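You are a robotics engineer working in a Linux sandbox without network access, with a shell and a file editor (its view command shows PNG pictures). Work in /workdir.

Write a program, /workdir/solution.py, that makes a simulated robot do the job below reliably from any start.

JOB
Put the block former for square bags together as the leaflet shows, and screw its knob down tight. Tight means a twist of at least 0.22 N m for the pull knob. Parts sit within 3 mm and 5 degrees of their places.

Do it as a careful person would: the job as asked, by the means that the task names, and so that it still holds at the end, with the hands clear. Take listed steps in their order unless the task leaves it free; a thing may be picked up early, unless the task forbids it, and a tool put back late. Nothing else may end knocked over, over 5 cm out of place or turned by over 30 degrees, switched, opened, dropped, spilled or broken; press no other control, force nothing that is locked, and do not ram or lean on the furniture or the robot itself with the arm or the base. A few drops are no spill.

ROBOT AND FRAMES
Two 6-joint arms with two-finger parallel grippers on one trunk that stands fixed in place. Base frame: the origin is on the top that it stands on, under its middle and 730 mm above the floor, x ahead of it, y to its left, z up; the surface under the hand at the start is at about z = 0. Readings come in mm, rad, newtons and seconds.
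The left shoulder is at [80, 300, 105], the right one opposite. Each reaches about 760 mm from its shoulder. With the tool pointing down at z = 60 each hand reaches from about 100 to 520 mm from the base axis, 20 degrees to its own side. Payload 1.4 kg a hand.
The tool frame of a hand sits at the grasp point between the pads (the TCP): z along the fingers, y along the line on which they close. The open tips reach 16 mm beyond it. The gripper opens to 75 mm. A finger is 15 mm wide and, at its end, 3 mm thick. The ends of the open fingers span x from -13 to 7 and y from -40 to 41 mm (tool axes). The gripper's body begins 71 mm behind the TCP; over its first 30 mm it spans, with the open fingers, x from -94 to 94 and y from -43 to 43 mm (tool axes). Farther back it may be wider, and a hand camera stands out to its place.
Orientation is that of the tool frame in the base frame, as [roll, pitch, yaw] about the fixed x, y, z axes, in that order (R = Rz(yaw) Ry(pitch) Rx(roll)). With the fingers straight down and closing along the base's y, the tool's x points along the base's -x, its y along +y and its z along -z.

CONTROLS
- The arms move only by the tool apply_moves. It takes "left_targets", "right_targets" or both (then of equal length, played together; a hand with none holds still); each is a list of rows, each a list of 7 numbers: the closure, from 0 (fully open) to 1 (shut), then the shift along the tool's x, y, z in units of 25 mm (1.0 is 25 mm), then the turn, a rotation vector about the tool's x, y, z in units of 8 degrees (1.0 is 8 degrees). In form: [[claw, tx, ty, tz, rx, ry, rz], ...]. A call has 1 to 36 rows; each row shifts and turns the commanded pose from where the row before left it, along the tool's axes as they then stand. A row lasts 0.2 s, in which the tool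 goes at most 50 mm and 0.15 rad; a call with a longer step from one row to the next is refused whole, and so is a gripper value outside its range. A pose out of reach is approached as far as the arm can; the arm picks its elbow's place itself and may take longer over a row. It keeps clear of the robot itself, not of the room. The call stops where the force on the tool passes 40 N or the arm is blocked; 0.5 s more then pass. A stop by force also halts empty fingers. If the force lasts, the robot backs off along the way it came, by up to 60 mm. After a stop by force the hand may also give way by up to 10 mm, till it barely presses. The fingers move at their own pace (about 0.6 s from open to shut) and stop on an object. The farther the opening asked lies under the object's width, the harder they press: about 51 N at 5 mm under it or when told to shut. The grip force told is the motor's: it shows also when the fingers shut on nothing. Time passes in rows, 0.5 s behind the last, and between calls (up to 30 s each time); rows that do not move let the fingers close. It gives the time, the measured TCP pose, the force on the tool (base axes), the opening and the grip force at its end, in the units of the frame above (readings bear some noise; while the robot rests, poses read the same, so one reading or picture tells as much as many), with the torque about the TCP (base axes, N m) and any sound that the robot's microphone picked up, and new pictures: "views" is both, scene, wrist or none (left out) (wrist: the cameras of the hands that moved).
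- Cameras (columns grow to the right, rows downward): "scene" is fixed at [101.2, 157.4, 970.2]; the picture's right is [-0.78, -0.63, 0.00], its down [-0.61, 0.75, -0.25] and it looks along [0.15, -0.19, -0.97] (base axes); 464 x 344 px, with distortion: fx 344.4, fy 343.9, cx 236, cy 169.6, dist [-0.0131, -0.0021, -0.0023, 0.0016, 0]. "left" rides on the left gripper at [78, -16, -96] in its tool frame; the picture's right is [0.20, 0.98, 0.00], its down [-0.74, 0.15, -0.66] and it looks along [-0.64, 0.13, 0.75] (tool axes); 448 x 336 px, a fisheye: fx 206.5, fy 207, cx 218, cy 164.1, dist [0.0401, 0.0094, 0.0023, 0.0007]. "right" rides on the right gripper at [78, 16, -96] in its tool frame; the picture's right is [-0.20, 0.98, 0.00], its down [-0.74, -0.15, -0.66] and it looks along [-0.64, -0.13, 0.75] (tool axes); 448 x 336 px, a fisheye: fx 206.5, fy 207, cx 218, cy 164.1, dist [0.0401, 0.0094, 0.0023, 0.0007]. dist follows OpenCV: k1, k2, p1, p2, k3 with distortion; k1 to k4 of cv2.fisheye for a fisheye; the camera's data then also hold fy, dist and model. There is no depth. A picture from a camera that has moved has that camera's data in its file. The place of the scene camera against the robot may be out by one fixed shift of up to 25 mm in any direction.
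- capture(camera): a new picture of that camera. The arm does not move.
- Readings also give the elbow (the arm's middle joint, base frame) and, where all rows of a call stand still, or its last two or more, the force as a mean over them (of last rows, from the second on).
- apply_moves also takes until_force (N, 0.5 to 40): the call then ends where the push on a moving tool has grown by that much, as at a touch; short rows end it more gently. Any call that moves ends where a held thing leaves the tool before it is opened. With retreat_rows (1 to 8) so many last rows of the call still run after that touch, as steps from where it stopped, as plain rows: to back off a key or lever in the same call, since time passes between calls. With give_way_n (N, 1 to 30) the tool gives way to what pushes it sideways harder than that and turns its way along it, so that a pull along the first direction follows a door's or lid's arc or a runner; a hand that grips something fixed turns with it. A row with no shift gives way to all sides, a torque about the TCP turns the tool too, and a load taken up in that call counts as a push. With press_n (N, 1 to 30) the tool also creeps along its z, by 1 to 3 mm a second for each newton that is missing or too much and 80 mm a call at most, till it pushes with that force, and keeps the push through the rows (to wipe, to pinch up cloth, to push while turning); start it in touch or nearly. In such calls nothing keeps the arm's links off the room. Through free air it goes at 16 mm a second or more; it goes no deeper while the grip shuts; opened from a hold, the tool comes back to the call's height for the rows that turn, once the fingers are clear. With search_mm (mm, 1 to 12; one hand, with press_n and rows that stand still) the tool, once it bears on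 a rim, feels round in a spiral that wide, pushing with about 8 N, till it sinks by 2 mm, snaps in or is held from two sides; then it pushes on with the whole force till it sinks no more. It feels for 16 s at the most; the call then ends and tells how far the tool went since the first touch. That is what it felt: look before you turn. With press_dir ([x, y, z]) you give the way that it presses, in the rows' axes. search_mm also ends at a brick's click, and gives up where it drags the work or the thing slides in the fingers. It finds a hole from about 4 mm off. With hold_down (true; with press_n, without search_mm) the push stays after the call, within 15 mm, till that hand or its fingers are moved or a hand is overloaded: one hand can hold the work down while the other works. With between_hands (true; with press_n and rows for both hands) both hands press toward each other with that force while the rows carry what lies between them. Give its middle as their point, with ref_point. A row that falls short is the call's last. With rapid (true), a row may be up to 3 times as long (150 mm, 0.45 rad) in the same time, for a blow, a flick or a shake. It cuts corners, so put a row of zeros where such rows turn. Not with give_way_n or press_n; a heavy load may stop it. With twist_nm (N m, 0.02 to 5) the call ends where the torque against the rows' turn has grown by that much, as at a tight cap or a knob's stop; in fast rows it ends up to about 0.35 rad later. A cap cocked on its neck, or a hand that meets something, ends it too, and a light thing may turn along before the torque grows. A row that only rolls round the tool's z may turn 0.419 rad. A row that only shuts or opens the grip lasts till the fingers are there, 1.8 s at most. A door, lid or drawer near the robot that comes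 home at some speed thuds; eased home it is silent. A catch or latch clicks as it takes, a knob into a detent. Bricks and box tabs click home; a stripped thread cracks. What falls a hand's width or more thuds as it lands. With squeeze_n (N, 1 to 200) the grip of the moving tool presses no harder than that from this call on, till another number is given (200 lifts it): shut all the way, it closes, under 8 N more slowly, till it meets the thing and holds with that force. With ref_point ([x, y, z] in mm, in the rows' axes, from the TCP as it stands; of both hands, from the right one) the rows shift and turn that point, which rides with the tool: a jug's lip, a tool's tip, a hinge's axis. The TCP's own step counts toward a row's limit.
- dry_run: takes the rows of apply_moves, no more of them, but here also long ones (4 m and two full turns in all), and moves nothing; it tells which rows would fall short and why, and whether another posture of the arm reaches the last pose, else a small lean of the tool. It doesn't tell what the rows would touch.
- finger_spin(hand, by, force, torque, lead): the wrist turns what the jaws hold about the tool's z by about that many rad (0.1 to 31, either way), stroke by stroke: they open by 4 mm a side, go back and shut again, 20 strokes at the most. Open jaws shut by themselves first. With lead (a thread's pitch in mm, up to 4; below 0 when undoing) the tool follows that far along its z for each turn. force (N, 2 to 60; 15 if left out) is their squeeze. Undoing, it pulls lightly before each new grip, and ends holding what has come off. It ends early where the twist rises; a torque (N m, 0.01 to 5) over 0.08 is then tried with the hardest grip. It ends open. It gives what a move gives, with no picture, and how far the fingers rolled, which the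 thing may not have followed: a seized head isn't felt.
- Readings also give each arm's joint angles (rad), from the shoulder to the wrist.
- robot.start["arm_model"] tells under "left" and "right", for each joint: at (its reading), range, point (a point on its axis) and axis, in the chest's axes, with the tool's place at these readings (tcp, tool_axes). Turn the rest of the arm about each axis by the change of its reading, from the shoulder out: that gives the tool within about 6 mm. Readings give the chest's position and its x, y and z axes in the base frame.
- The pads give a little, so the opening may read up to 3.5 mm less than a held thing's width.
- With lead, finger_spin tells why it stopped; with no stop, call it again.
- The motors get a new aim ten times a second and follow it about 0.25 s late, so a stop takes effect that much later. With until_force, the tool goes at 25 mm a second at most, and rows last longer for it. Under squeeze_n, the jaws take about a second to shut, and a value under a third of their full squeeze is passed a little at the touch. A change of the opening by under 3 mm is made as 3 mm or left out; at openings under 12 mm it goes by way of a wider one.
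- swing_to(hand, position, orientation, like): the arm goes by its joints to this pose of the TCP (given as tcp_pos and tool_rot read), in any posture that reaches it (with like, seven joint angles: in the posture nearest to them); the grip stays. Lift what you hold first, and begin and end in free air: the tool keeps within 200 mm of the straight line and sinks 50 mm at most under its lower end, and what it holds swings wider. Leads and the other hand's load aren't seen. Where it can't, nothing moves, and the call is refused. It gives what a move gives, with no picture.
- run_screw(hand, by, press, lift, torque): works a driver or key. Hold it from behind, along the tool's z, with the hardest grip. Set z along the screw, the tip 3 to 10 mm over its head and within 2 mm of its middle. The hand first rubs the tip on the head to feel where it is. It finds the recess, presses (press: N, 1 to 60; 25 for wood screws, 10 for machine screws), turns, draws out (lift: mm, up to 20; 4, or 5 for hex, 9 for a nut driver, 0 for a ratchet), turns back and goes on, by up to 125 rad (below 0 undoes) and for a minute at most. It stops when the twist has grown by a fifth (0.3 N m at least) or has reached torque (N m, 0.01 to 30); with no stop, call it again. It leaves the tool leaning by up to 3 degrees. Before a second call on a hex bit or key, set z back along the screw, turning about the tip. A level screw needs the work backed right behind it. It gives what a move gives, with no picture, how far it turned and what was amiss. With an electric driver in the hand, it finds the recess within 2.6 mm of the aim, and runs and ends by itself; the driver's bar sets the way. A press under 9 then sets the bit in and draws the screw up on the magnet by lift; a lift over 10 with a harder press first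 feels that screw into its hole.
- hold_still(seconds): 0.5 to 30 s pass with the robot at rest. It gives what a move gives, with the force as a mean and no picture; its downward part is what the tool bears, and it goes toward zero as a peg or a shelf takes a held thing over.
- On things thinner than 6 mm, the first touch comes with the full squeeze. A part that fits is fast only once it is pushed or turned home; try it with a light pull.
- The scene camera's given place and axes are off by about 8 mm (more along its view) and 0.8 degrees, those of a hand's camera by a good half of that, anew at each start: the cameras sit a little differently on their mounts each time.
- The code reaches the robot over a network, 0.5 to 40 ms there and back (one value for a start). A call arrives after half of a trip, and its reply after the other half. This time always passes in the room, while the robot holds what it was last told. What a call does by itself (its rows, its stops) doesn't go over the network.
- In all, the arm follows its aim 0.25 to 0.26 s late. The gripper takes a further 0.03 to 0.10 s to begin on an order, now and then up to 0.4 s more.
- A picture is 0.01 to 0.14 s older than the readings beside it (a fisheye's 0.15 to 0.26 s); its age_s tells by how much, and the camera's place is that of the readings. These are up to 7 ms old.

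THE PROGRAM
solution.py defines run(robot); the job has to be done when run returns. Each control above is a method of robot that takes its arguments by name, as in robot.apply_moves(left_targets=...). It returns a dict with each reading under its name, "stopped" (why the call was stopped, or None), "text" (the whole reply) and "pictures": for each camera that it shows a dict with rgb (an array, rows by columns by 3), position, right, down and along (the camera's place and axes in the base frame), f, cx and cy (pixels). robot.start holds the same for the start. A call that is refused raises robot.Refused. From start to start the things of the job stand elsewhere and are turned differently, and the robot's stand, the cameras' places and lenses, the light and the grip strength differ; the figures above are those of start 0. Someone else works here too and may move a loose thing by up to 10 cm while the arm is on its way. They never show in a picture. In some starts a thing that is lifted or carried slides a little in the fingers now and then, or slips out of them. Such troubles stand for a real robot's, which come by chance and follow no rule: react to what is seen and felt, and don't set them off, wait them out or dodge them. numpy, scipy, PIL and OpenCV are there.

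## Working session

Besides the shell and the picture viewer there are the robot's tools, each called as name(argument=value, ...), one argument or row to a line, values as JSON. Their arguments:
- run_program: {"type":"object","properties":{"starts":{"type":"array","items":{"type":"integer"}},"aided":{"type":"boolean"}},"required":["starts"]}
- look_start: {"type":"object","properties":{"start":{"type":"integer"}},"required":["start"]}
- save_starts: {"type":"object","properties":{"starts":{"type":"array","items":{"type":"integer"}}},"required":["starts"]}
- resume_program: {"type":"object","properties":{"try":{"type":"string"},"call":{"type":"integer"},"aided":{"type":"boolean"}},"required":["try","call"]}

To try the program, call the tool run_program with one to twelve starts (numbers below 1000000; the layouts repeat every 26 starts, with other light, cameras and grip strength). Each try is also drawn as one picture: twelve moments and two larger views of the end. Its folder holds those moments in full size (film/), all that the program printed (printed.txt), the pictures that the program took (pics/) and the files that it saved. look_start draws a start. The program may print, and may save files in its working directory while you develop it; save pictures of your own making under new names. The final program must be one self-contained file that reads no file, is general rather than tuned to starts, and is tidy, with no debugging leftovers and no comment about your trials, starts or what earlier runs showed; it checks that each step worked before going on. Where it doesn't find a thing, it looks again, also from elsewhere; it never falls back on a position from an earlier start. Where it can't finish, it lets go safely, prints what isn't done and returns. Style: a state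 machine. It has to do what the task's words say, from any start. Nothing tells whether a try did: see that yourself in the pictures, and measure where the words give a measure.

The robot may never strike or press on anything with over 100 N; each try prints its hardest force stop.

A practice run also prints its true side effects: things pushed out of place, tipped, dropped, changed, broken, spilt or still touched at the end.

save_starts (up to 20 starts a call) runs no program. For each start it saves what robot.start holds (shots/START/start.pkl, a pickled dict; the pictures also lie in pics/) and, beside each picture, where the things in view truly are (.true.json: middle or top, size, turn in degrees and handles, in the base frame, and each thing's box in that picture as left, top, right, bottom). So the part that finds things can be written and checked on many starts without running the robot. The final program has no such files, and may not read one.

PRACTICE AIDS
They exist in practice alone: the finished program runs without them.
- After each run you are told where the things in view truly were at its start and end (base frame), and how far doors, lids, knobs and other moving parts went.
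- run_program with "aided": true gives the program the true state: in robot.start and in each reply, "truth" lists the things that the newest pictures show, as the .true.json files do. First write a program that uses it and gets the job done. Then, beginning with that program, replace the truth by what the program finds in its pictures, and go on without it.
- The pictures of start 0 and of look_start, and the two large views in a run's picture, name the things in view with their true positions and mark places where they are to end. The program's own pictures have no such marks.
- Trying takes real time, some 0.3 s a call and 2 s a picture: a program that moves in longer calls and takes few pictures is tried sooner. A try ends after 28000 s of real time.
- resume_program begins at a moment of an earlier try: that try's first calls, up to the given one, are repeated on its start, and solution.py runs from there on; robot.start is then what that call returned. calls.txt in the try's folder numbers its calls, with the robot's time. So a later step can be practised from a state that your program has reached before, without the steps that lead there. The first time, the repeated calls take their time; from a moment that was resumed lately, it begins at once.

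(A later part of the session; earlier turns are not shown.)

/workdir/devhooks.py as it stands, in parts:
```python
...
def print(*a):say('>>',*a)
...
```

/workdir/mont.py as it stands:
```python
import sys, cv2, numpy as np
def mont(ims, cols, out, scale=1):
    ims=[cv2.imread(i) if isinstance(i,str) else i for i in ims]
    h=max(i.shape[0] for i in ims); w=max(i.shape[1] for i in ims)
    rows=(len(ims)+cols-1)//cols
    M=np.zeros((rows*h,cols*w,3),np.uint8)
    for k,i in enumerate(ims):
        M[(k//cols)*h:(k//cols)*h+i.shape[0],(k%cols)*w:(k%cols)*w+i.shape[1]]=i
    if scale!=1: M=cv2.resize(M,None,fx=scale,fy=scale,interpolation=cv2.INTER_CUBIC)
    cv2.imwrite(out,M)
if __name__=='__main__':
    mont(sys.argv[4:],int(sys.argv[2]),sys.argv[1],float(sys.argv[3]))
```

View /workdir/tmp/m324.png

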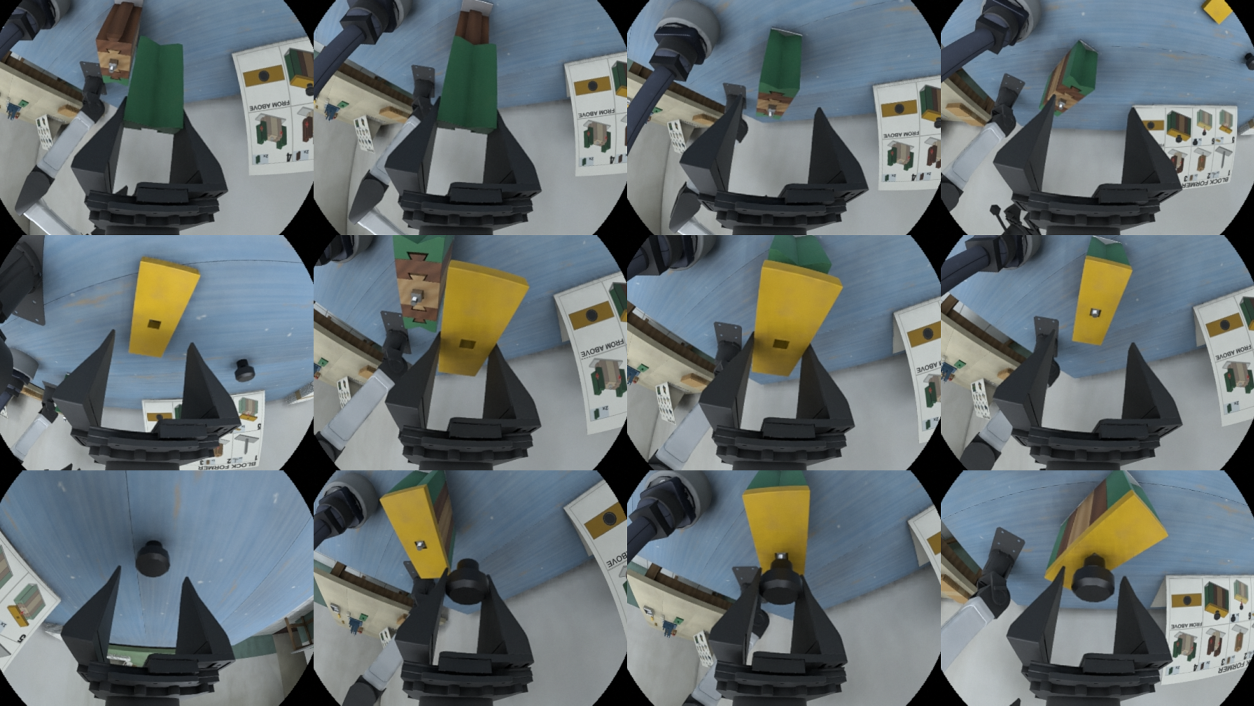

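run_program(
  starts=[325,326,327,328,329,330,331,332,333,334,335,336],
)

```text
start 325: the program ran to its end; ended at 907 s after 524 calls; force stops 0; side effects: none; picture: runs/066_start325/film.png
truly, at the start (base frame, mm): former sole middle [224.0, 202.0, 63.0], turned -9.0 degrees; core block middle [229.0, 64.0, 50.0], turned 8.0 degrees; filler block middle [227.0, -70.0, 50.0], turned 60.0 degrees; gusset block middle [309.0, 352.0, 50.0], turned 0.0 degrees; filler block middle [324.0, 13.0, 50.0], turned -16.0 degrees; gusset block middle [207.0, -225.0, 50.0], turned 83.0 degrees; cover plate middle [396.0, -210.0, 6.0], turned -142.0 degrees; pull knob middle [454.0, 173.0, 18.0], turned 53.0 degrees; leaflet middle [653.0, -45.0, 133.0], turned -93.0 degrees; banded white bag stack middle [660.0, 510.0, 19.0], turned 2.0 degrees
truly, at the end (base frame, mm): former sole middle [156.0, 42.0, 63.0], turned -112.0 degrees; core block middle [156.0, 41.0, 56.0], turned -112.0 degrees; filler block middle [169.0, 73.0, 56.0], turned 68.0 degrees; gusset block middle [135.0, -11.0, 56.0], turned -112.0 degrees; filler block middle [143.0, 9.0, 56.0], turned -112.0 degrees; gusset block middle [177.0, 93.0, 56.0], turned 68.0 degrees; cover plate middle [156.0, 41.0, 112.0], turned -112.0 degrees; pull knob middle [156.0, 42.0, 135.0], turned -172.0 degrees
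the left hand takes the core to a free spot
the left hand takes the sole to its seat
the left hand takes the core to its seat
the left hand takes the filler to its seat
the left hand takes the filler to its seat
the right hand takes the gusset to its seat
the left hand takes the gusset to its seat
the right hand takes the cover to its seat
the left hand takes the knob to its seat
The former is put together, and its knob is tight with 0.51 N m.

start 326: the program ran to its end; ended at 1075 s after 602 calls; force stops 0; side effects: none; picture: runs/066_start326/film.png
truly, at the start (base frame, mm): former sole middle [461.0, 54.0, 63.0], turned 147.0 degrees; core block middle [180.0, 87.0, 50.0], turned -122.0 degrees; filler block middle [319.0, 144.0, 50.0], turned 142.0 degrees; gusset block middle [315.0, 341.0, 50.0], turned -117.0 degrees; filler block middle [201.0, -15.0, 50.0], turned 45.0 degrees; gusset block middle [198.0, -145.0, 50.0], turned 153.0 degrees; cover plate middle [319.0, -147.0, 6.0], turned 43.0 degrees; pull knob middle [531.0, 214.0, 18.0], turned 10.0 degrees; leaflet middle [482.0, -241.0, 133.0], turned -134.0 degrees
truly, at the end (base frame, mm): former sole middle [315.0, 48.0, 63.0], turned 101.0 degrees; core block middle [315.0, 48.0, 56.0], turned -81.0 degrees; filler block middle [309.0, 82.0, 56.0], turned 99.0 degrees; gusset block middle [306.0, 103.0, 56.0], turned 99.0 degrees; filler block middle [321.0, 13.0, 56.0], turned -81.0 degrees; gusset block middle [324.0, -8.0, 56.0], turned -81.0 degrees; cover plate middle [315.0, 47.0, 112.0], turned 100.0 degrees; pull knob middle [315.0, 48.0, 135.0], turned -98.0 degrees; leaflet middle [482.0, -241.0, 133.0], turned -134.0 degrees
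the left hand takes the filler to a free spot
the left hand takes the sole to its seat
the left hand takes the core to its seat
the left hand takes the filler to its seat
the right hand takes the filler to a free spot
the left hand takes the filler to its seat
the left hand takes the gusset to its seat
the left hand takes the gusset to a free spot
the right hand takes the gusset to its seat
the right hand takes the cover to its seat
the left hand takes the knob to its seat
The former is put together, and its knob is tight with 0.48 N m.

start 327: the program ran to its end; ended at 922 s after 517 calls; force stops 0; side effects: none; picture: runs/066_start327/film.png
truly, at the start (base frame, mm): former sole middle [393.0, 11.0, 63.0], turned -53.0 degrees; core block middle [220.0, 221.0, 50.0], turned -160.0 degrees; filler block middle [362.0, 155.0, 50.0], turned 90.0 degrees; gusset block middle [283.0, 72.0, 50.0], turned 6.0 degrees; filler block middle [259.0, -192.0, 50.0], turned 166.0 degrees; gusset block middle [220.0, -56.0, 50.0], turned 16.0 degrees; cover plate middle [399.0, -174.0, 6.0], turned 81.0 degrees; pull knob middle [327.0, 227.0, 18.0], turned 77.0 degrees; leaflet middle [594.0, 53.0, 133.0], turned -87.0 degrees; banded white bag stack middle [610.0, 560.0, 19.0], turned 2.0 degrees
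truly, at the end (base frame, mm): former sole middle [156.0, 75.0, 63.0], turned -109.0 degrees; core block middle [156.0, 75.0, 56.0], turned 73.0 degrees; filler block middle [167.0, 108.0, 56.0], turned 73.0 degrees; gusset block middle [173.0, 128.0, 56.0], turned 73.0 degrees; filler block middle [146.0, 41.0, 56.0], turned -108.0 degrees; gusset block middle [139.0, 21.0, 56.0], turned -108.0 degrees; cover plate middle [156.0, 75.0, 112.0], turned 72.0 degrees; pull knob middle [156.0, 75.0, 135.0], turned -91.0 degrees
the left hand takes the sole to its seat
the left hand takes the core to its seat
the right hand takes the filler to its seat
the left hand takes the filler to its seat
the left hand takes the gusset to its seat
the right hand takes the gusset to a free spot
the left hand takes the gusset to its seat
the right hand takes the cover to its seat
the left hand takes the knob to its seat
The former is put together, and its knob is tight with 0.48 N m.

start 328: the program ran to its end; ended at 1087 s after 633 calls; force stops 0; side effects: none; picture: runs/066_start328/film.png
truly, at the start (base frame, mm): former sole middle [545.0, 316.0, 63.0], turned 36.0 degrees; core block middle [485.0, 432.0, 50.0], turned 74.0 degrees; filler block middle [281.0, 232.0, 50.0], turned 32.0 degrees; gusset block middle [398.0, 287.0, 50.0], turned 102.0 degrees; filler block middle [364.0, -24.0, 50.0], turned 107.0 degrees; gusset block middle [275.0, 112.0, 50.0], turned 80.0 degrees; cover plate middle [111.0, -159.0, 6.0], turned -64.0 degrees; pull knob middle [470.0, -27.0, 18.0], turned -45.0 degrees; leaflet middle [597.0, -132.0, 133.0], turned -133.0 degrees
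truly, at the end (base frame, mm): former sole middle [202.0, -31.0, 63.0], turned -84.0 degrees; core block middle [203.0, -31.0, 56.0], turned -83.0 degrees; filler block middle [207.0, -66.0, 56.0], turned -82.0 degrees; gusset block middle [210.0, -87.0, 56.0], turned -82.0 degrees; filler block middle [199.0, 4.0, 56.0], turned 97.0 degrees; gusset block middle [197.0, 26.0, 56.0], turned 97.0 degrees; cover plate middle [202.0, -31.0, 112.0], turned -84.0 degrees; pull knob middle [202.0, -31.0, 135.0], turned -43.0 degrees
the left hand takes the sole to its seat
the left hand takes the core to its seat
the right hand takes the filler to its seat
the left hand takes the filler to its seat
the left hand takes the gusset to its seat
the left hand takes the gusset to its seat
the right hand takes the cover to a free spot
grasp: the right arm stopped: out of reach
the right hand takes the cover to a free spot
the right hand takes the cover to its seat
the right hand takes the knob to its seat
The former is put together, and its knob is tight with 0.52 N m.

start 329: the program ran to its end; ended at 1000 s after 588 calls; force stops 0; side effects: none; picture: runs/066_start329/film.png
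truly, at the start (base frame, mm): former sole middle [466.0, 254.0, 63.0], turned 25.0 degrees; core block middle [307.0, 192.0, 50.0], turned 180.0 degrees; filler block middle [581.0, 317.0, 50.0], turned 112.0 degrees; gusset block middle [485.0, 85.0, 50.0], turned 41.0 degrees; filler block middle [385.0, 122.0, 50.0], turned 135.0 degrees; gusset block middle [128.0, -38.0, 50.0], turned -108.0 degrees; cover plate middle [142.0, 56.0, 6.0], turned -46.0 degrees; pull knob middle [399.0, 356.0, 18.0], turned 113.0 degrees; leaflet middle [598.0, -34.0, 133.0], turned -139.0 degrees
truly, at the end (base frame, mm): former sole middle [267.0, 45.0, 63.0], turned -69.0 degrees; core block middle [267.0, 44.0, 56.0], turned 112.0 degrees; filler block middle [280.0, 12.0, 56.0], turned -68.0 degrees; gusset block middle [246.0, 96.0, 56.0], turned 112.0 degrees; filler block middle [253.0, 77.0, 56.0], turned 112.0 degrees; gusset block middle [288.0, -8.0, 56.0], turned -68.0 degrees; cover plate middle [267.0, 45.0, 112.0], turned -69.0 degrees; pull knob middle [267.0, 45.0, 135.0], turned -27.0 degrees
the left hand takes the sole to its seat
the left hand takes the core to its seat
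the left hand takes the filler to its seat
the left hand takes the filler to a free spot
the left hand takes the filler to its seat
the left hand takes the gusset to its seat
the left hand takes the gusset to a free spot
the left hand takes the gusset to its seat
the left hand takes the cover to its seat
the left hand takes the knob to its seat
The former is put together, and its knob is tight with 0.51 N m.

start 330: the program ran to its end; ended at 1021 s after 587 calls; force stops 0; side effects: none; picture: runs/066_start330/film.png
truly, at the start (base frame, mm): former sole middle [185.0, 40.0, 63.0], turned -103.0 degrees; core block middle [283.0, 173.0, 50.0], turned 82.0 degrees; filler block middle [436.0, 235.0, 50.0], turned -133.0 degrees; gusset block middle [299.0, 351.0, 50.0], turned 158.0 degrees; filler block middle [303.0, 82.0, 50.0], turned -48.0 degrees; gusset block middle [437.0, 89.0, 50.0], turned -19.0 degrees; cover plate middle [406.0, -38.0, 6.0], turned 102.0 degrees; pull knob middle [170.0, 268.0, 18.0], turned 98.0 degrees; leaflet middle [636.0, 202.0, 133.0], turned -97.0 degrees
truly, at the end (base frame, mm): former sole middle [228.0, -31.0, 63.0], turned -50.0 degrees; core block middle [228.0, -31.0, 56.0], turned 130.0 degrees; gusset block middle [192.0, 11.0, 56.0], turned 130.0 degrees; cover plate middle [228.0, -31.0, 112.0], turned 130.0 degrees; pull knob middle [228.0, -31.0, 135.0], turned 84.0 degrees
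the left hand takes the sole to its seat
the left hand takes the core to its seat
the left hand takes the filler to its seat
the left hand takes the filler to its seat
the left hand takes the gusset to its seat
the left hand takes the gusset to its seat
the left hand takes the cover to its seat
the left hand takes the knob to a free spot
the left hand takes the knob to its seat
The former is put together, and its knob is tight with 0.49 N m.

start 331: the program ran to its end; ended at 1038 s after 594 calls; force stops 0; side effects: none; picture: runs/066_start331/film.png
truly, at the start (base frame, mm): former sole middle [319.0, 239.0, 63.0], turned -12.0 degrees; core block middle [461.0, 322.0, 50.0], turned 179.0 degrees; filler block middle [478.0, 178.0, 50.0], turned 82.0 degrees; gusset block middle [697.0, 346.0, 50.0], turned -127.0 degrees; filler block middle [280.0, 119.0, 50.0], turned -51.0 degrees; gusset block middle [368.0, 139.0, 50.0], turned 131.0 degrees; cover plate middle [95.0, 115.0, 6.0], turned 26.0 degrees; pull knob middle [369.0, 525.0, 18.0], turned 68.0 degrees; leaflet middle [622.0, 56.0, 133.0], turned -144.0 degrees
truly, at the end (base frame, mm): former sole middle [232.0, -25.0, 63.0], turned -49.0 degrees; core block middle [233.0, -26.0, 56.0], turned 131.0 degrees; filler block middle [210.0, 1.0, 56.0], turned 131.0 degrees; gusset block middle [269.0, -69.0, 56.0], turned -49.0 degrees; gusset block middle [196.0, 17.0, 56.0], turned 131.0 degrees; cover plate middle [233.0, -26.0, 112.0], turned 131.0 degrees; pull knob middle [232.0, -25.0, 135.0], turned -102.0 degrees
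the left hand takes the sole to its seat
the left hand takes the core to its seat
the left hand takes the filler to its seat
the left hand takes the filler to its seat
the left hand takes the gusset to its seat
the left hand takes the gusset to a free spot
the left hand takes the gusset to a free spot
the left hand takes the gusset to a free spot
the left hand takes the gusset to a free spot
the left hand takes the gusset to its seat
the right hand takes the gusset to a free spot
the left hand takes the gusset to its seat
the left hand takes the cover to its seat
the left hand takes the knob to its seat
The former is put together, and its knob is tight with 0.46 N m.

start 332: the program ran to its end; ended at 913 s after 511 calls; force stops 0; side effects: none; picture: runs/066_start332/film.png
truly, at the start (base frame, mm): former sole middle [119.0, 73.0, 63.0], turned 102.0 degrees; core block middle [359.0, -10.0, 50.0], turned -132.0 degrees; filler block middle [300.0, 505.0, 50.0], turned 113.0 degrees; gusset block middle [265.0, 322.0, 50.0], turned 134.0 degrees; filler block middle [249.0, -162.0, 50.0], turned -79.0 degrees; gusset block middle [299.0, 124.0, 50.0], turned -101.0 degrees; cover plate middle [62.0, -109.0, 6.0], turned 1.0 degrees; pull knob middle [400.0, 84.0, 18.0], turned -43.0 degrees; leaflet middle [595.0, 115.0, 133.0], turned -94.0 degrees; banded white bag stack middle [610.0, 660.0, 19.0], turned 2.0 degrees
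truly, at the end (base frame, mm): former sole middle [212.0, -1.0, 63.0], turned 98.0 degrees; core block middle [213.0, 0.0, 56.0], turned -82.0 degrees; filler block middle [208.0, 35.0, 56.0], turned 98.0 degrees; gusset block middle [205.0, 56.0, 56.0], turned 97.0 degrees; filler block middle [218.0, -35.0, 56.0], turned -82.0 degrees; gusset block middle [221.0, -56.0, 56.0], turned -82.0 degrees; cover plate middle [212.0, -1.0, 112.0], turned -82.0 degrees; pull knob middle [212.0, -1.0, 135.0], turned -42.0 degrees
the left hand takes the sole to its seat
the right hand takes the core to its seat
the right hand takes the filler to its seat
the left hand takes the filler to a free spot
the left hand takes the filler to its seat
the left hand takes the gusset to its seat
the left hand takes the gusset to its seat
the right hand takes the cover to its seat
the right hand takes the cover to its seat
the right hand takes the knob to its seat
The former is put together, and its knob is tight with 0.51 N m.

start 333: the program ran to its end; ended at 1052 s after 604 calls; force stops 0; side effects: none; picture: runs/066_start333/film.png
truly, at the start (base frame, mm): former sole middle [385.0, 196.0, 63.0], turned -1.0 degrees; core block middle [356.0, -32.0, 50.0], turned 96.0 degrees; filler block middle [155.0, 72.0, 50.0], turned -84.0 degrees; gusset block middle [128.0, -79.0, 50.0], turned -168.0 degrees; filler block middle [469.0, -258.0, 50.0], turned -20.0 degrees; gusset block middle [264.0, -350.0, 50.0], turned 31.0 degrees; cover plate middle [292.0, -147.0, 6.0], turned -32.0 degrees; pull knob middle [301.0, 59.0, 18.0], turned 155.0 degrees; leaflet middle [622.0, -58.0, 133.0], turned -89.0 degrees; banded white bag stack middle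 [660.0, 510.0, 19.0], turned 2.0 degrees
truly, at the end (base frame, mm): former sole middle [228.0, -59.0, 63.0], turned -81.0 degrees; core block middle [228.0, -60.0, 56.0], turned 98.0 degrees; filler block middle [233.0, -95.0, 56.0], turned -83.0 degrees; gusset block middle [236.0, -116.0, 56.0], turned -83.0 degrees; filler block middle [223.0, -25.0, 56.0], turned 98.0 degrees; gusset block middle [220.0, -4.0, 56.0], turned 98.0 degrees; cover plate middle [228.0, -58.0, 112.0], turned 99.0 degrees; pull knob middle [228.0, -59.0, 135.0], turned 81.0 degrees
the right hand takes the cover to a free spot
the left hand takes the sole to its seat
the left hand takes the core to its seat
the right hand takes the filler to its seat
the left hand takes the filler to its seat
the right hand takes the gusset to its seat
grasp: the gusset is not seen in the hand
the right hand takes the gusset to its seat
the right hand takes the gusset to a free spot
the right hand takes the gusset to its seat
the right hand takes the cover to its seat
grasp: the right arm stopped: stopped in row 5 (right hand): the held thing left the tool; the commanded pose is now the measured one
the cover has slipped out of the hand
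the right hand takes the cover to its seat
the left hand takes the knob to its seat
The former is put together, and its knob is tight with 0.49 N m.

start 334: the program ran to its end; ended at 956 s after 545 calls; force stops 0; side effects: none; picture: runs/066_start334/film.png
truly, at the start (base frame, mm): former sole middle [135.0, 43.0, 63.0], turned 140.0 degrees; core block middle [376.0, 303.0, 50.0], turned -68.0 degrees; filler block middle [298.0, -42.0, 50.0], turned 118.0 degrees; gusset block middle [396.0, 0.0, 50.0], turned 107.0 degrees; filler block middle [332.0, 172.0, 50.0], turned 31.0 degrees; gusset block middle [457.0, -82.0, 50.0], turned 92.0 degrees; cover plate middle [281.0, -164.0, 6.0], turned -2.0 degrees; pull knob middle [262.0, 84.0, 18.0], turned -111.0 degrees; leaflet middle [639.0, -18.0, 133.0], turned -93.0 degrees; banded white bag stack middle [660.0, 610.0, 19.0], turned 2.0 degrees
truly, at the end (base frame, mm): former sole middle [172.0, 21.0, 63.0], turned 84.0 degrees; core block middle [173.0, 21.0, 56.0], turned -96.0 degrees; filler block middle [176.0, 56.0, 56.0], turned 84.0 degrees; gusset block middle [178.0, 77.0, 56.0], turned 84.0 degrees; filler block middle [169.0, -14.0, 56.0], turned -96.0 degrees; gusset block middle [167.0, -35.0, 56.0], turned -96.0 degrees; cover plate middle [172.0, 22.0, 112.0], turned 84.0 degrees; pull knob middle [172.0, 21.0, 135.0], turned -180.0 degrees
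the left hand takes the sole to its seat
the left hand takes the core to its seat
the right hand takes the filler to its seat
the left hand takes the filler to its seat
the left hand takes the gusset to its seat
the right hand takes the gusset to a free spot
the left hand takes the gusset to its seat
the right hand takes the cover to its seat
the right hand takes the knob to its seat
The former is put together, and its knob is tight with 0.51 N m.

start 335: the program ran to its end; ended at 888 s after 507 calls; force stops 0; side effects: none; picture: runs/066_start335/film.png
truly, at the start (base frame, mm): former sole middle [457.0, -149.0, 63.0], turned 110.0 degrees; core block middle [449.0, 142.0, 50.0], turned -168.0 degrees; filler block middle [172.0, 187.0, 50.0], turned -126.0 degrees; gusset block middle [368.0, 210.0, 50.0], turned 119.0 degrees; filler block middle [212.0, -174.0, 50.0], turned -119.0 degrees; gusset block middle [357.0, -226.0, 50.0], turned -102.0 degrees; cover plate middle [283.0, -343.0, 6.0], turned -147.0 degrees; pull knob middle [207.0, 126.0, 18.0], turned -90.0 degrees; leaflet middle [660.0, 56.0, 133.0], turned -93.0 degrees; banded white bag stack middle [660.0, 510.0, 19.0], turned 2.0 degrees
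truly, at the end (base frame, mm): former sole middle [276.0, -17.0, 63.0], turned 89.0 degrees; core block middle [276.0, -18.0, 56.0], turned 90.0 degrees; filler block middle [276.0, 17.0, 56.0], turned 90.0 degrees; gusset block middle [276.0, 38.0, 56.0], turned 90.0 degrees; filler block middle [276.0, -53.0, 56.0], turned -90.0 degrees; gusset block middle [275.0, -74.0, 56.0], turned -90.0 degrees; cover plate middle [275.0, -18.0, 112.0], turned -91.0 degrees; pull knob middle [276.0, -17.0, 135.0], turned -111.0 degrees
the right hand takes the sole to its seat
the left hand takes the core to its seat
the left hand takes the filler to its seat
the left hand takes the filler to its seat
the right hand takes the gusset to its seat
the left hand takes the gusset to its seat
the right hand takes the cover to its seat
the right hand takes the knob to its seat
The former is put together, and its knob is tight with 0.54 N m.

start 336: the program ran to its end; ended at 1040 s after 585 calls; force stops 0; side effects: none; picture: runs/066_start336/film.png
truly, at the start (base frame, mm): former sole middle [323.0, -29.0, 63.0], turned -76.0 degrees; core block middle [469.0, -213.0, 50.0], turned -29.0 degrees; filler block middle [220.0, 39.0, 50.0], turned -96.0 degrees; gusset block middle [245.0, -137.0, 50.0], turned 11.0 degrees; filler block middle [368.0, -347.0, 50.0], turned -127.0 degrees; gusset block middle [524.0, -354.0, 50.0], turned -59.0 degrees; cover plate middle [523.0, -481.0, 6.0], turned 60.0 degrees; pull knob middle [377.0, -243.0, 18.0], turned 103.0 degrees; banded white bag stack middle [247.0, 474.0, 19.0], turned 47.0 degrees; leaflet middle [699.0, -9.0, 133.0], turned -40.0 degrees
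truly, at the end (base frame, mm): former sole middle [333.0, -4.0, 63.0], turned -91.0 degrees; core block middle [333.0, -4.0, 56.0], turned 89.0 degrees; filler block middle [334.0, 31.0, 56.0], turned 89.0 degrees; gusset block middle [332.0, -60.0, 56.0], turned -91.0 degrees; filler block middle [332.0, -39.0, 56.0], turned -91.0 degrees; gusset block middle [335.0, 52.0, 56.0], turned 89.0 degrees; cover plate middle [333.0, -3.0, 112.0], turned 88.0 degrees; pull knob middle [333.0, -4.0, 135.0], turned 37.0 degrees; banded white bag stack middle [247.0, 474.0, 19.0], turned 47.0 degrees
the left hand takes the sole to its seat
the right hand takes the core to its seat
the right hand takes the filler to its seat
the right hand takes the filler to a free spot
the left hand takes the filler to its seat
the right hand takes the gusset to its seat
the left hand takes the gusset to its seat
the right hand takes the cover to its seat
the right hand takes the knob to its seat
The former is put together, and its knob is tight with 0.46 N m.
```

```bash
cd /workdir; cmp solution.py tmp/solution_v6.py && cmp solution.py runs/066_start336/solution.py && echo same; for s in 330 331; do ls runs/066_start$s/pics/*.png | tail -40 | xargs -n1 basename | tr '\n' ' '; echo; done; python3 mont.py tmp/m330.png 4 0.7 $(ls runs/066_start330/pics/*.png | tail -44 | head -24 | awk 'NR%3==1') $(ls runs/066_start331/pics/*.png | tail -36 | head -16 | awk 'NR%2==1')
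```

```text
same
384_left.png 398_left.png 402_left.png 404_left.png 406_left.png 409_left.png 413_left.png 422_left.png 424_left.png 426_left.png 433_left.png 440_left.png 445_left.png 448_left.png 452_left.png 460_left.png 462_left.png 471_left.png 474_left.png 478_left.png 486_left.png 488_left.png 491_left.png 501_left.png 503_left.png 516_left.png 524_left.png 532_left.png 541_left.png 549_left.png 558_left.png 566_left.png 575_left.png 583_left.png 591_left.png 600_left.png 608_left.png 616_left.png 626_left.png 642_left.png 
385_left.png 387_left.png 400_left.png 403_left.png 417_left.png 421_left.png 423_left.png 425_left.png 429_left.png 433_left.png 441_left.png 443_left.png 445_left.png 453_left.png 460_left.png 464_left.png 467_left.png 471_left.png 480_left.png 482_left.png 484_left.png 491_left.png 502_left.png 504_left.png 513_left.png 526_left.png 534_left.png 542_left.png 551_left.png 559_left.png 568_left.png 578_left.png 587_left.png 596_left.png 604_left.png 613_left.png 621_left.png 629_left.png 638_left.png 649_left.png 
```

View /workdir/tmp/m330.png

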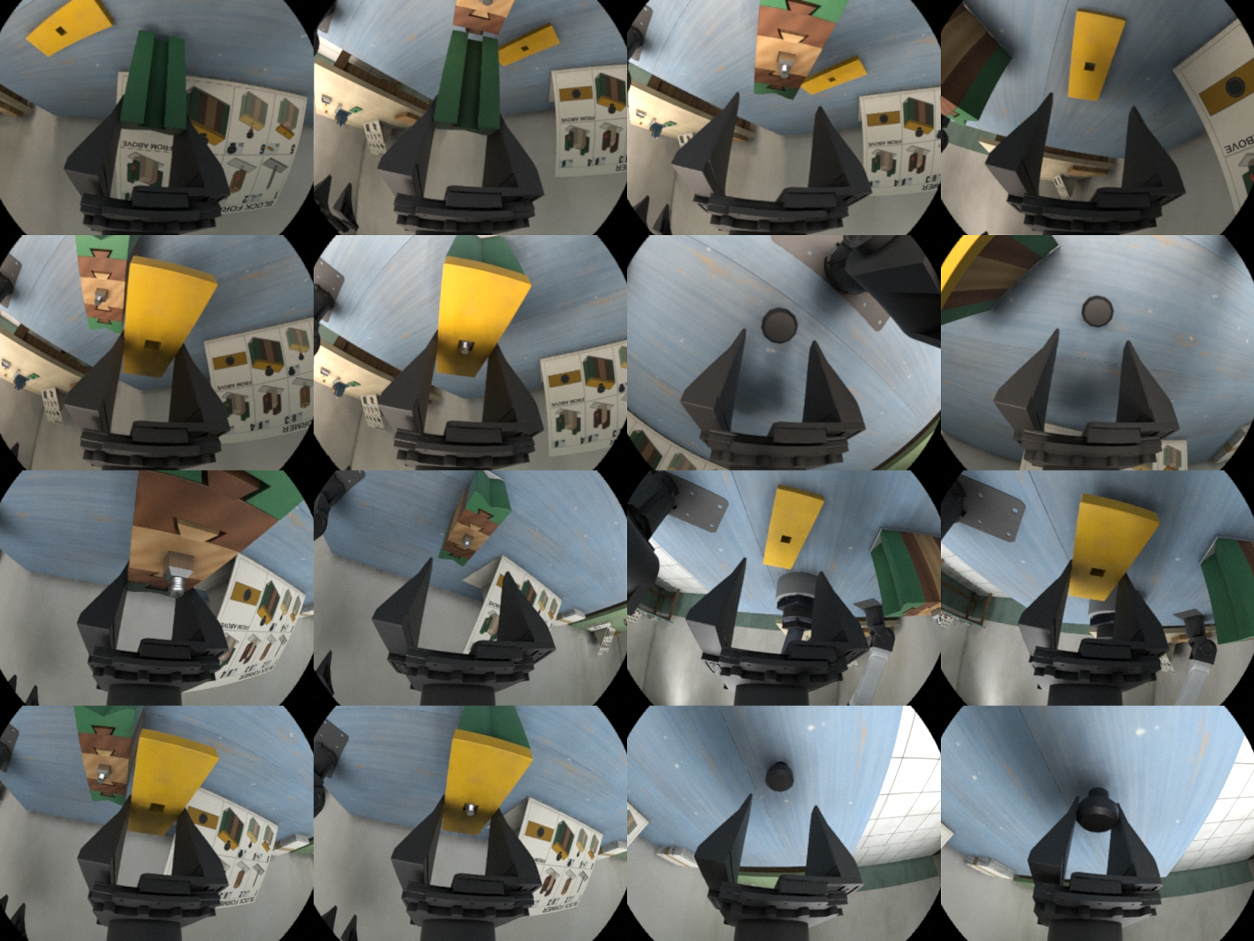

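```bash
cd /workdir; head -3 runs/066_start331/calls.txt | cut -c1-220; for d in runs/065_* runs/066_*; do echo -n "$d: "; grep -ci "thud" $d/calls.txt; done | grep -v ": 0"; python3 mont.py tmp/m331.png 4 0.7 $(ls runs/066_start331/pics/*_left.png | awk -F/ '{n=$NF+0; if (n>=255 && n<=404) print}' | awk 'NR%2==1' | head -20); ls runs/066_start333/pics/*.png | xargs -n1 basename | awk '{n=$1+0; if (n>=230 && n<=480) printf "%s ", $1}'
```

```text
1 4.4 s apply_moves
2 7.7 s apply_moves
3 8.6 s apply_moves
235_left.png 237_left.png 240_left.png 249_left.png 263_left.png 268_left.png 272_right.png 276_right.png 285_right.png 289_right.png 298_right.png 301_right.png 305_right.png 314_right.png 316_right.png 318_right.png 328_right.png 332_right.png 334_right.png 348_right.png 352_right.png 355_right.png 359_right.png 368_right.png 370_right.png 378_right.png 382_right.png 386_right.png 394_right.png 396_right.png 398_right.png 408_right.png 410_right.png 424_right.png 428_right.png 430_right.png 432_right.png 435_right.png 439_right.png 453_right.png 456_right.png 460_right.png 469_right.png 471_right.png 473_right.png 480_right.png 
```

View /workdir/tmp/m331.png

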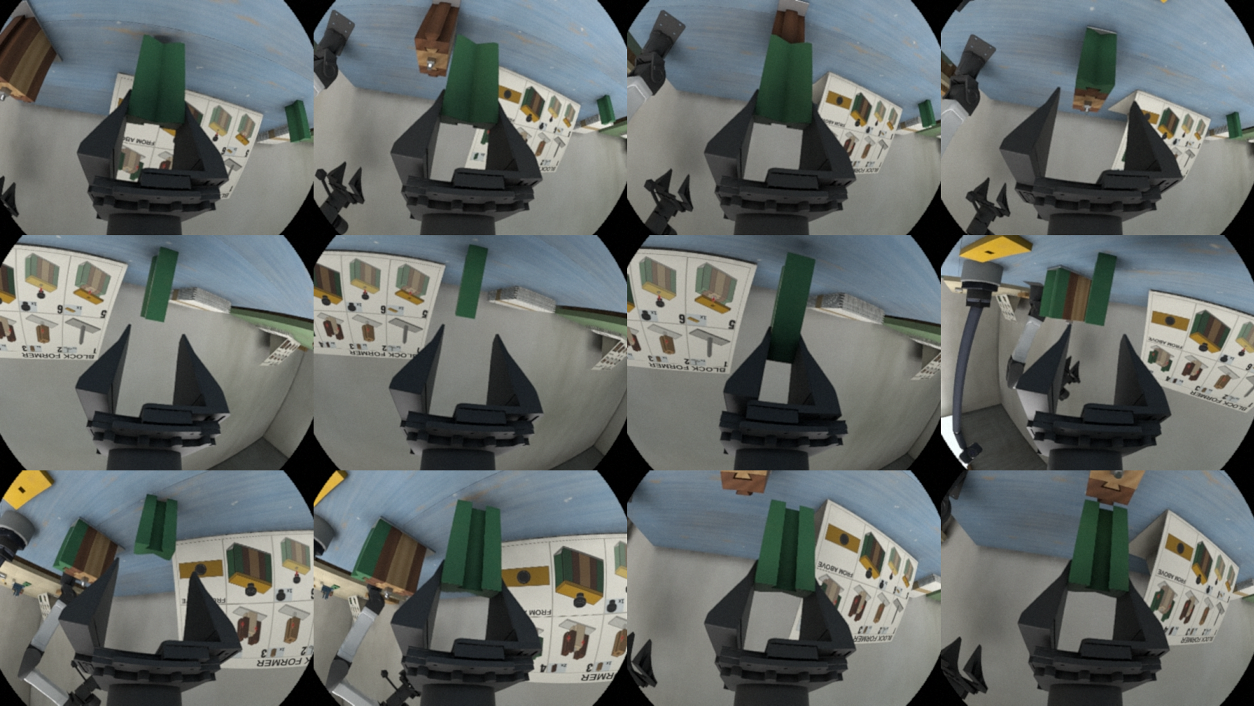

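```bash
cd /workdir; p=runs/066_start333/pics; python3 mont.py tmp/m333.png 4 0.65 $p/{276,285,289,298,301,305,314,316,318,328,332,334,430,439,453,456,460,469,471,473}_right.png; ls runs/066_start332/pics/*.png | xargs -n1 basename | awk '{n=$1+0; if (n>=330 && n<=430) printf "%s ", $1}'; echo; ls runs/065_start323/pics/*.png | xargs -n1 basename | awk '{n=$1+0; if (n>=400 && n<=600) printf "%s ", $1}'
```

```text
331_left.png 345_left.png 349_left.png 351_left.png 353_left.png 359_right.png 361_right.png 365_left.png 369_right.png 373_right.png 382_right.png 384_right.png 386_right.png 393_right.png 401_right.png 405_right.png 408_right.png 412_right.png 420_right.png 422_right.png 425_right.png 
400_left.png 405_left.png 419_left.png 423_left.png 426_left.png 430_left.png 439_left.png 441_left.png 449_left.png 452_left.png 456_left.png 465_left.png 467_left.png 469_left.png 479_left.png 493_left.png 497_left.png 499_left.png 502_right.png 505_right.png 510_right.png 524_left.png 527_left.png 532_left.png 540_left.png 548_left.png 552_right.png 557_right.png 565_right.png 567_right.png 569_right.png 579_right.png 587_right.png 591_right.png 595_left.png 599_left.png 
```

View /workdir/tmp/m333.png

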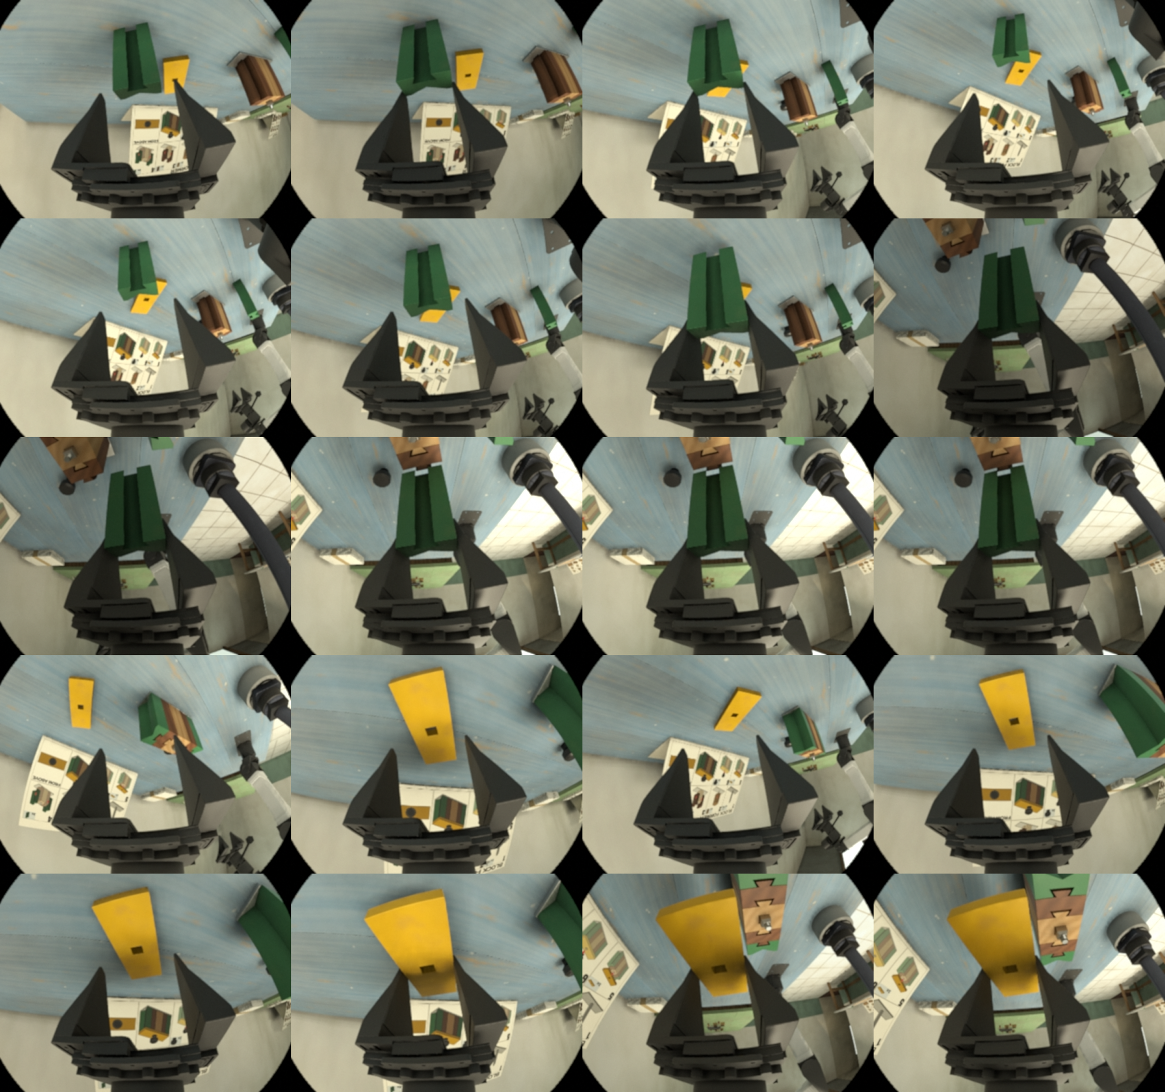

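```bash
cd /workdir; cat > tmp/chk.py <<'EOF'
import numpy as np
# per start: sole, then kind:x,y,z,turn as reported at the end
D='''312 174,30,-97 c175,31,56,-97 f179,66,56,83 g181,87,56,83 f171,-4,56,-98 g168,-25,56,-98 v175,31,112,-97 k174,30,135,0
313 148,52,87 c148,52,56,-94 f150,87,56,86 g143,-4,56,-94 f145,17,56,-94 g152,108,56,86 v148,52,112,-94 k148,52,135,0
314 291,47,-79 c290,47,56,-79 f283,81,56,102 g278,101,56,102 f297,12,56,-79 g300,-9,56,-79 v291,47,112,101 k291,47,135,0
315 254,4,-77 c254,5,56,-77 f246,39,56,102 g242,61,56,102 f262,-30,56,-77 g267,-50,56,-77 v255,5,112,-77 k254,4,135,0
316 174,-24,90 c174,-24,56,-90 f174,11,56,90 g174,-80,56,-90 f174,-59,56,-90 g174,33,56,90 v174,-24,112,90 k174,-24,135,0
317 184,12,88 c183,12,56,-93 f185,47,56,87 g180,-44,56,-93 f181,-23,56,-93 g186,68,56,87 v184,12,112,-92 k184,12,135,0
318 218,-51,-80 c218,-51,56,-81 f213,-17,56,99 g227,-107,56,-81 f223,-86,56,-81 g210,4,56,99 v218,-51,112,-80 k218,-51,135,0
319 228,74,-65 c227,74,56,-66 f212,106,56,114 g250,23,56,-66 f242,42,56,-66 g203,125,56,114 v228,74,112,115 k228,74,135,0
320 171,-12,89 c172,-12,56,-92 f171,-47,56,-92 g173,45,56,88 f172,24,56,88 g171,-68,56,-92 v172,-12,112,89 k171,-12,135,0
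321 196,3,-109 c196,4,56,71 f207,37,56,71 g176,-50,56,-110 f183,-29,56,-109 g214,58,56,72 v196,3,112,71 k196,3,135,0
323 214,18,-94 c215,18,56,86 f213,-18,56,-94 g211,-39,56,-94 f217,53,56,86 g218,74,56,86 v214,18,112,-95 k214,18,135,0
324 156,-48,-92 g157,7,56,89 v156,-49,112,89 k156,-48,135,0
325 156,42,-112 c156,41,56,-112 f169,73,56,68 g135,-11,56,-112 f143,9,56,-112 g177,93,56,68 v156,41,112,-112 k156,42,135,0
326 315,48,101 c315,48,56,-81 f309,82,56,99 g306,103,56,99 f321,13,56,-81 g324,-8,56,-81 v315,47,112,100 k315,48,135,0
327 156,75,-109 c156,75,56,73 f167,108,56,73 g173,128,56,73 f146,41,56,-108 g139,21,56,-108 v156,75,112,72 k156,75,135,0
328 202,-31,-84 c203,-31,56,-83 f207,-66,56,-82 g210,-87,56,-82 f199,4,56,97 g197,26,56,97 v202,-31,112,-84 k202,-31,135,0
329 267,45,-69 c267,44,56,112 f280,12,56,-68 g246,96,56,112 f253,77,56,112 g288,-8,56,-68 v267,45,112,-69 k267,45,135,0
330 228,-31,-50 c228,-31,56,130 g192,11,56,130 v228,-31,112,130 k228,-31,135,0
331 232,-25,-49 c233,-26,56,131 f210,1,56,131 g269,-69,56,-49 g196,17,56,131 v233,-26,112,131 k232,-25,135,0
332 212,-1,98 c213,0,56,-82 f208,35,56,98 g205,56,56,97 f218,-35,56,-82 g221,-56,56,-82 v212,-1,112,-82 k212,-1,135,0
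333 228,-59,-81 c228,-60,56,98 f233,-95,56,-83 g236,-116,56,-83 f223,-25,56,98 g220,-4,56,98 v228,-58,112,99 k228,-59,135,0
334 172,21,84 c173,21,56,-96 f176,56,56,84 g178,77,56,84 f169,-14,56,-96 g167,-35,56,-96 v172,22,112,84 k172,21,135,0
335 276,-17,89 c276,-18,56,90 f276,17,56,90 g276,38,56,90 f276,-53,56,-90 g275,-74,56,-90 v275,-18,112,-91 k276,-17,135,0
336 333,-4,-91 c333,-4,56,89 f334,31,56,89 g332,-60,56,-91 f332,-39,56,-91 g335,52,56,89 v333,-3,112,88 k333,-4,135,0'''
S=dict(c=(0,56),f=(35.5,56),g=(56.5,56),v=(0,112),k=(0,135))
for l in D.split('\n'):
    n,s,*ps=l.split();x,y,a=map(float,s.split(','));u=np.array([np.cos(np.radians(a)),np.sin(np.radians(a))]);e=[];t=[]
    for p in ps:
        X,Y,Z,A=map(float,p[1:].split(','));d=np.array([X-x,Y-y]);o,z=S[p[0]]
        e.append(np.hypot(np.linalg.norm(d-np.sign(d@u)*o*u),Z-z));t.append(0 if p[0]=='k' else abs((A-a+90)%180-90))
    print(n,len(ps),'%.1f mm %.0f deg'%(max(e),max(t)),end=' | ')
EOF
python3 tmp/chk.py; echo; p=runs/066_start332/pics; q=runs/065_start323/pics; python3 mont.py tmp/m332.png 4 0.6 $p/{369,373,382,384,386,393,401,405}_right.png $q/{505,510}_right.png $q/{524,532,540,548}_left.png $q/{552,557}_right.png; grep -n "open(\|import " solution.py; head -8 solution.py
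```

```text
312 7 1.8 mm 1 deg | 313 7 2.1 mm 1 deg | 314 7 2.7 mm 1 deg | 315 7 2.1 mm 1 deg | 316 7 0.5 mm 0 deg | 317 7 2.1 mm 1 deg | 318 7 1.9 mm 1 deg | 319 7 1.9 mm 1 deg | 320 7 1.1 mm 1 deg | 321 7 2.1 mm 1 deg | 323 7 1.6 mm 1 deg | 324 3 1.8 mm 1 deg | 325 7 1.9 mm 0 deg | 326 7 1.9 mm 2 deg | 327 7 1.6 mm 2 deg | 328 7 2.1 mm 2 deg | 329 7 1.9 mm 1 deg | 330 4 1.3 mm 0 deg | 331 6 1.5 mm 0 deg | 332 7 1.6 mm 1 deg | 333 7 1.5 mm 2 deg | 334 7 1.0 mm 0 deg | 335 7 1.8 mm 1 deg | 336 7 1.1 mm 1 deg | 
7:import collections
8:import functools
9:import itertools
11:import cv2
12:import numpy as np
13:from scipy.sparse.csgraph import dijkstra
14:from scipy.spatial import ConvexHull
15:from scipy.spatial.distance import cdist
16:from scipy.spatial.transform import Rotation
"""Puts the block former for square bags together and screws its pull knob down tight.

The hand cameras find the parts by colour and fix their poses by fitting their edges. One Kalman
filter holds these poses together with the arms' own errors. A state machine (class Job) then fits
the parts in the leaflet's order: sole, core, fillers, gussets, cover and knob.
"""
import collections
import functools
```

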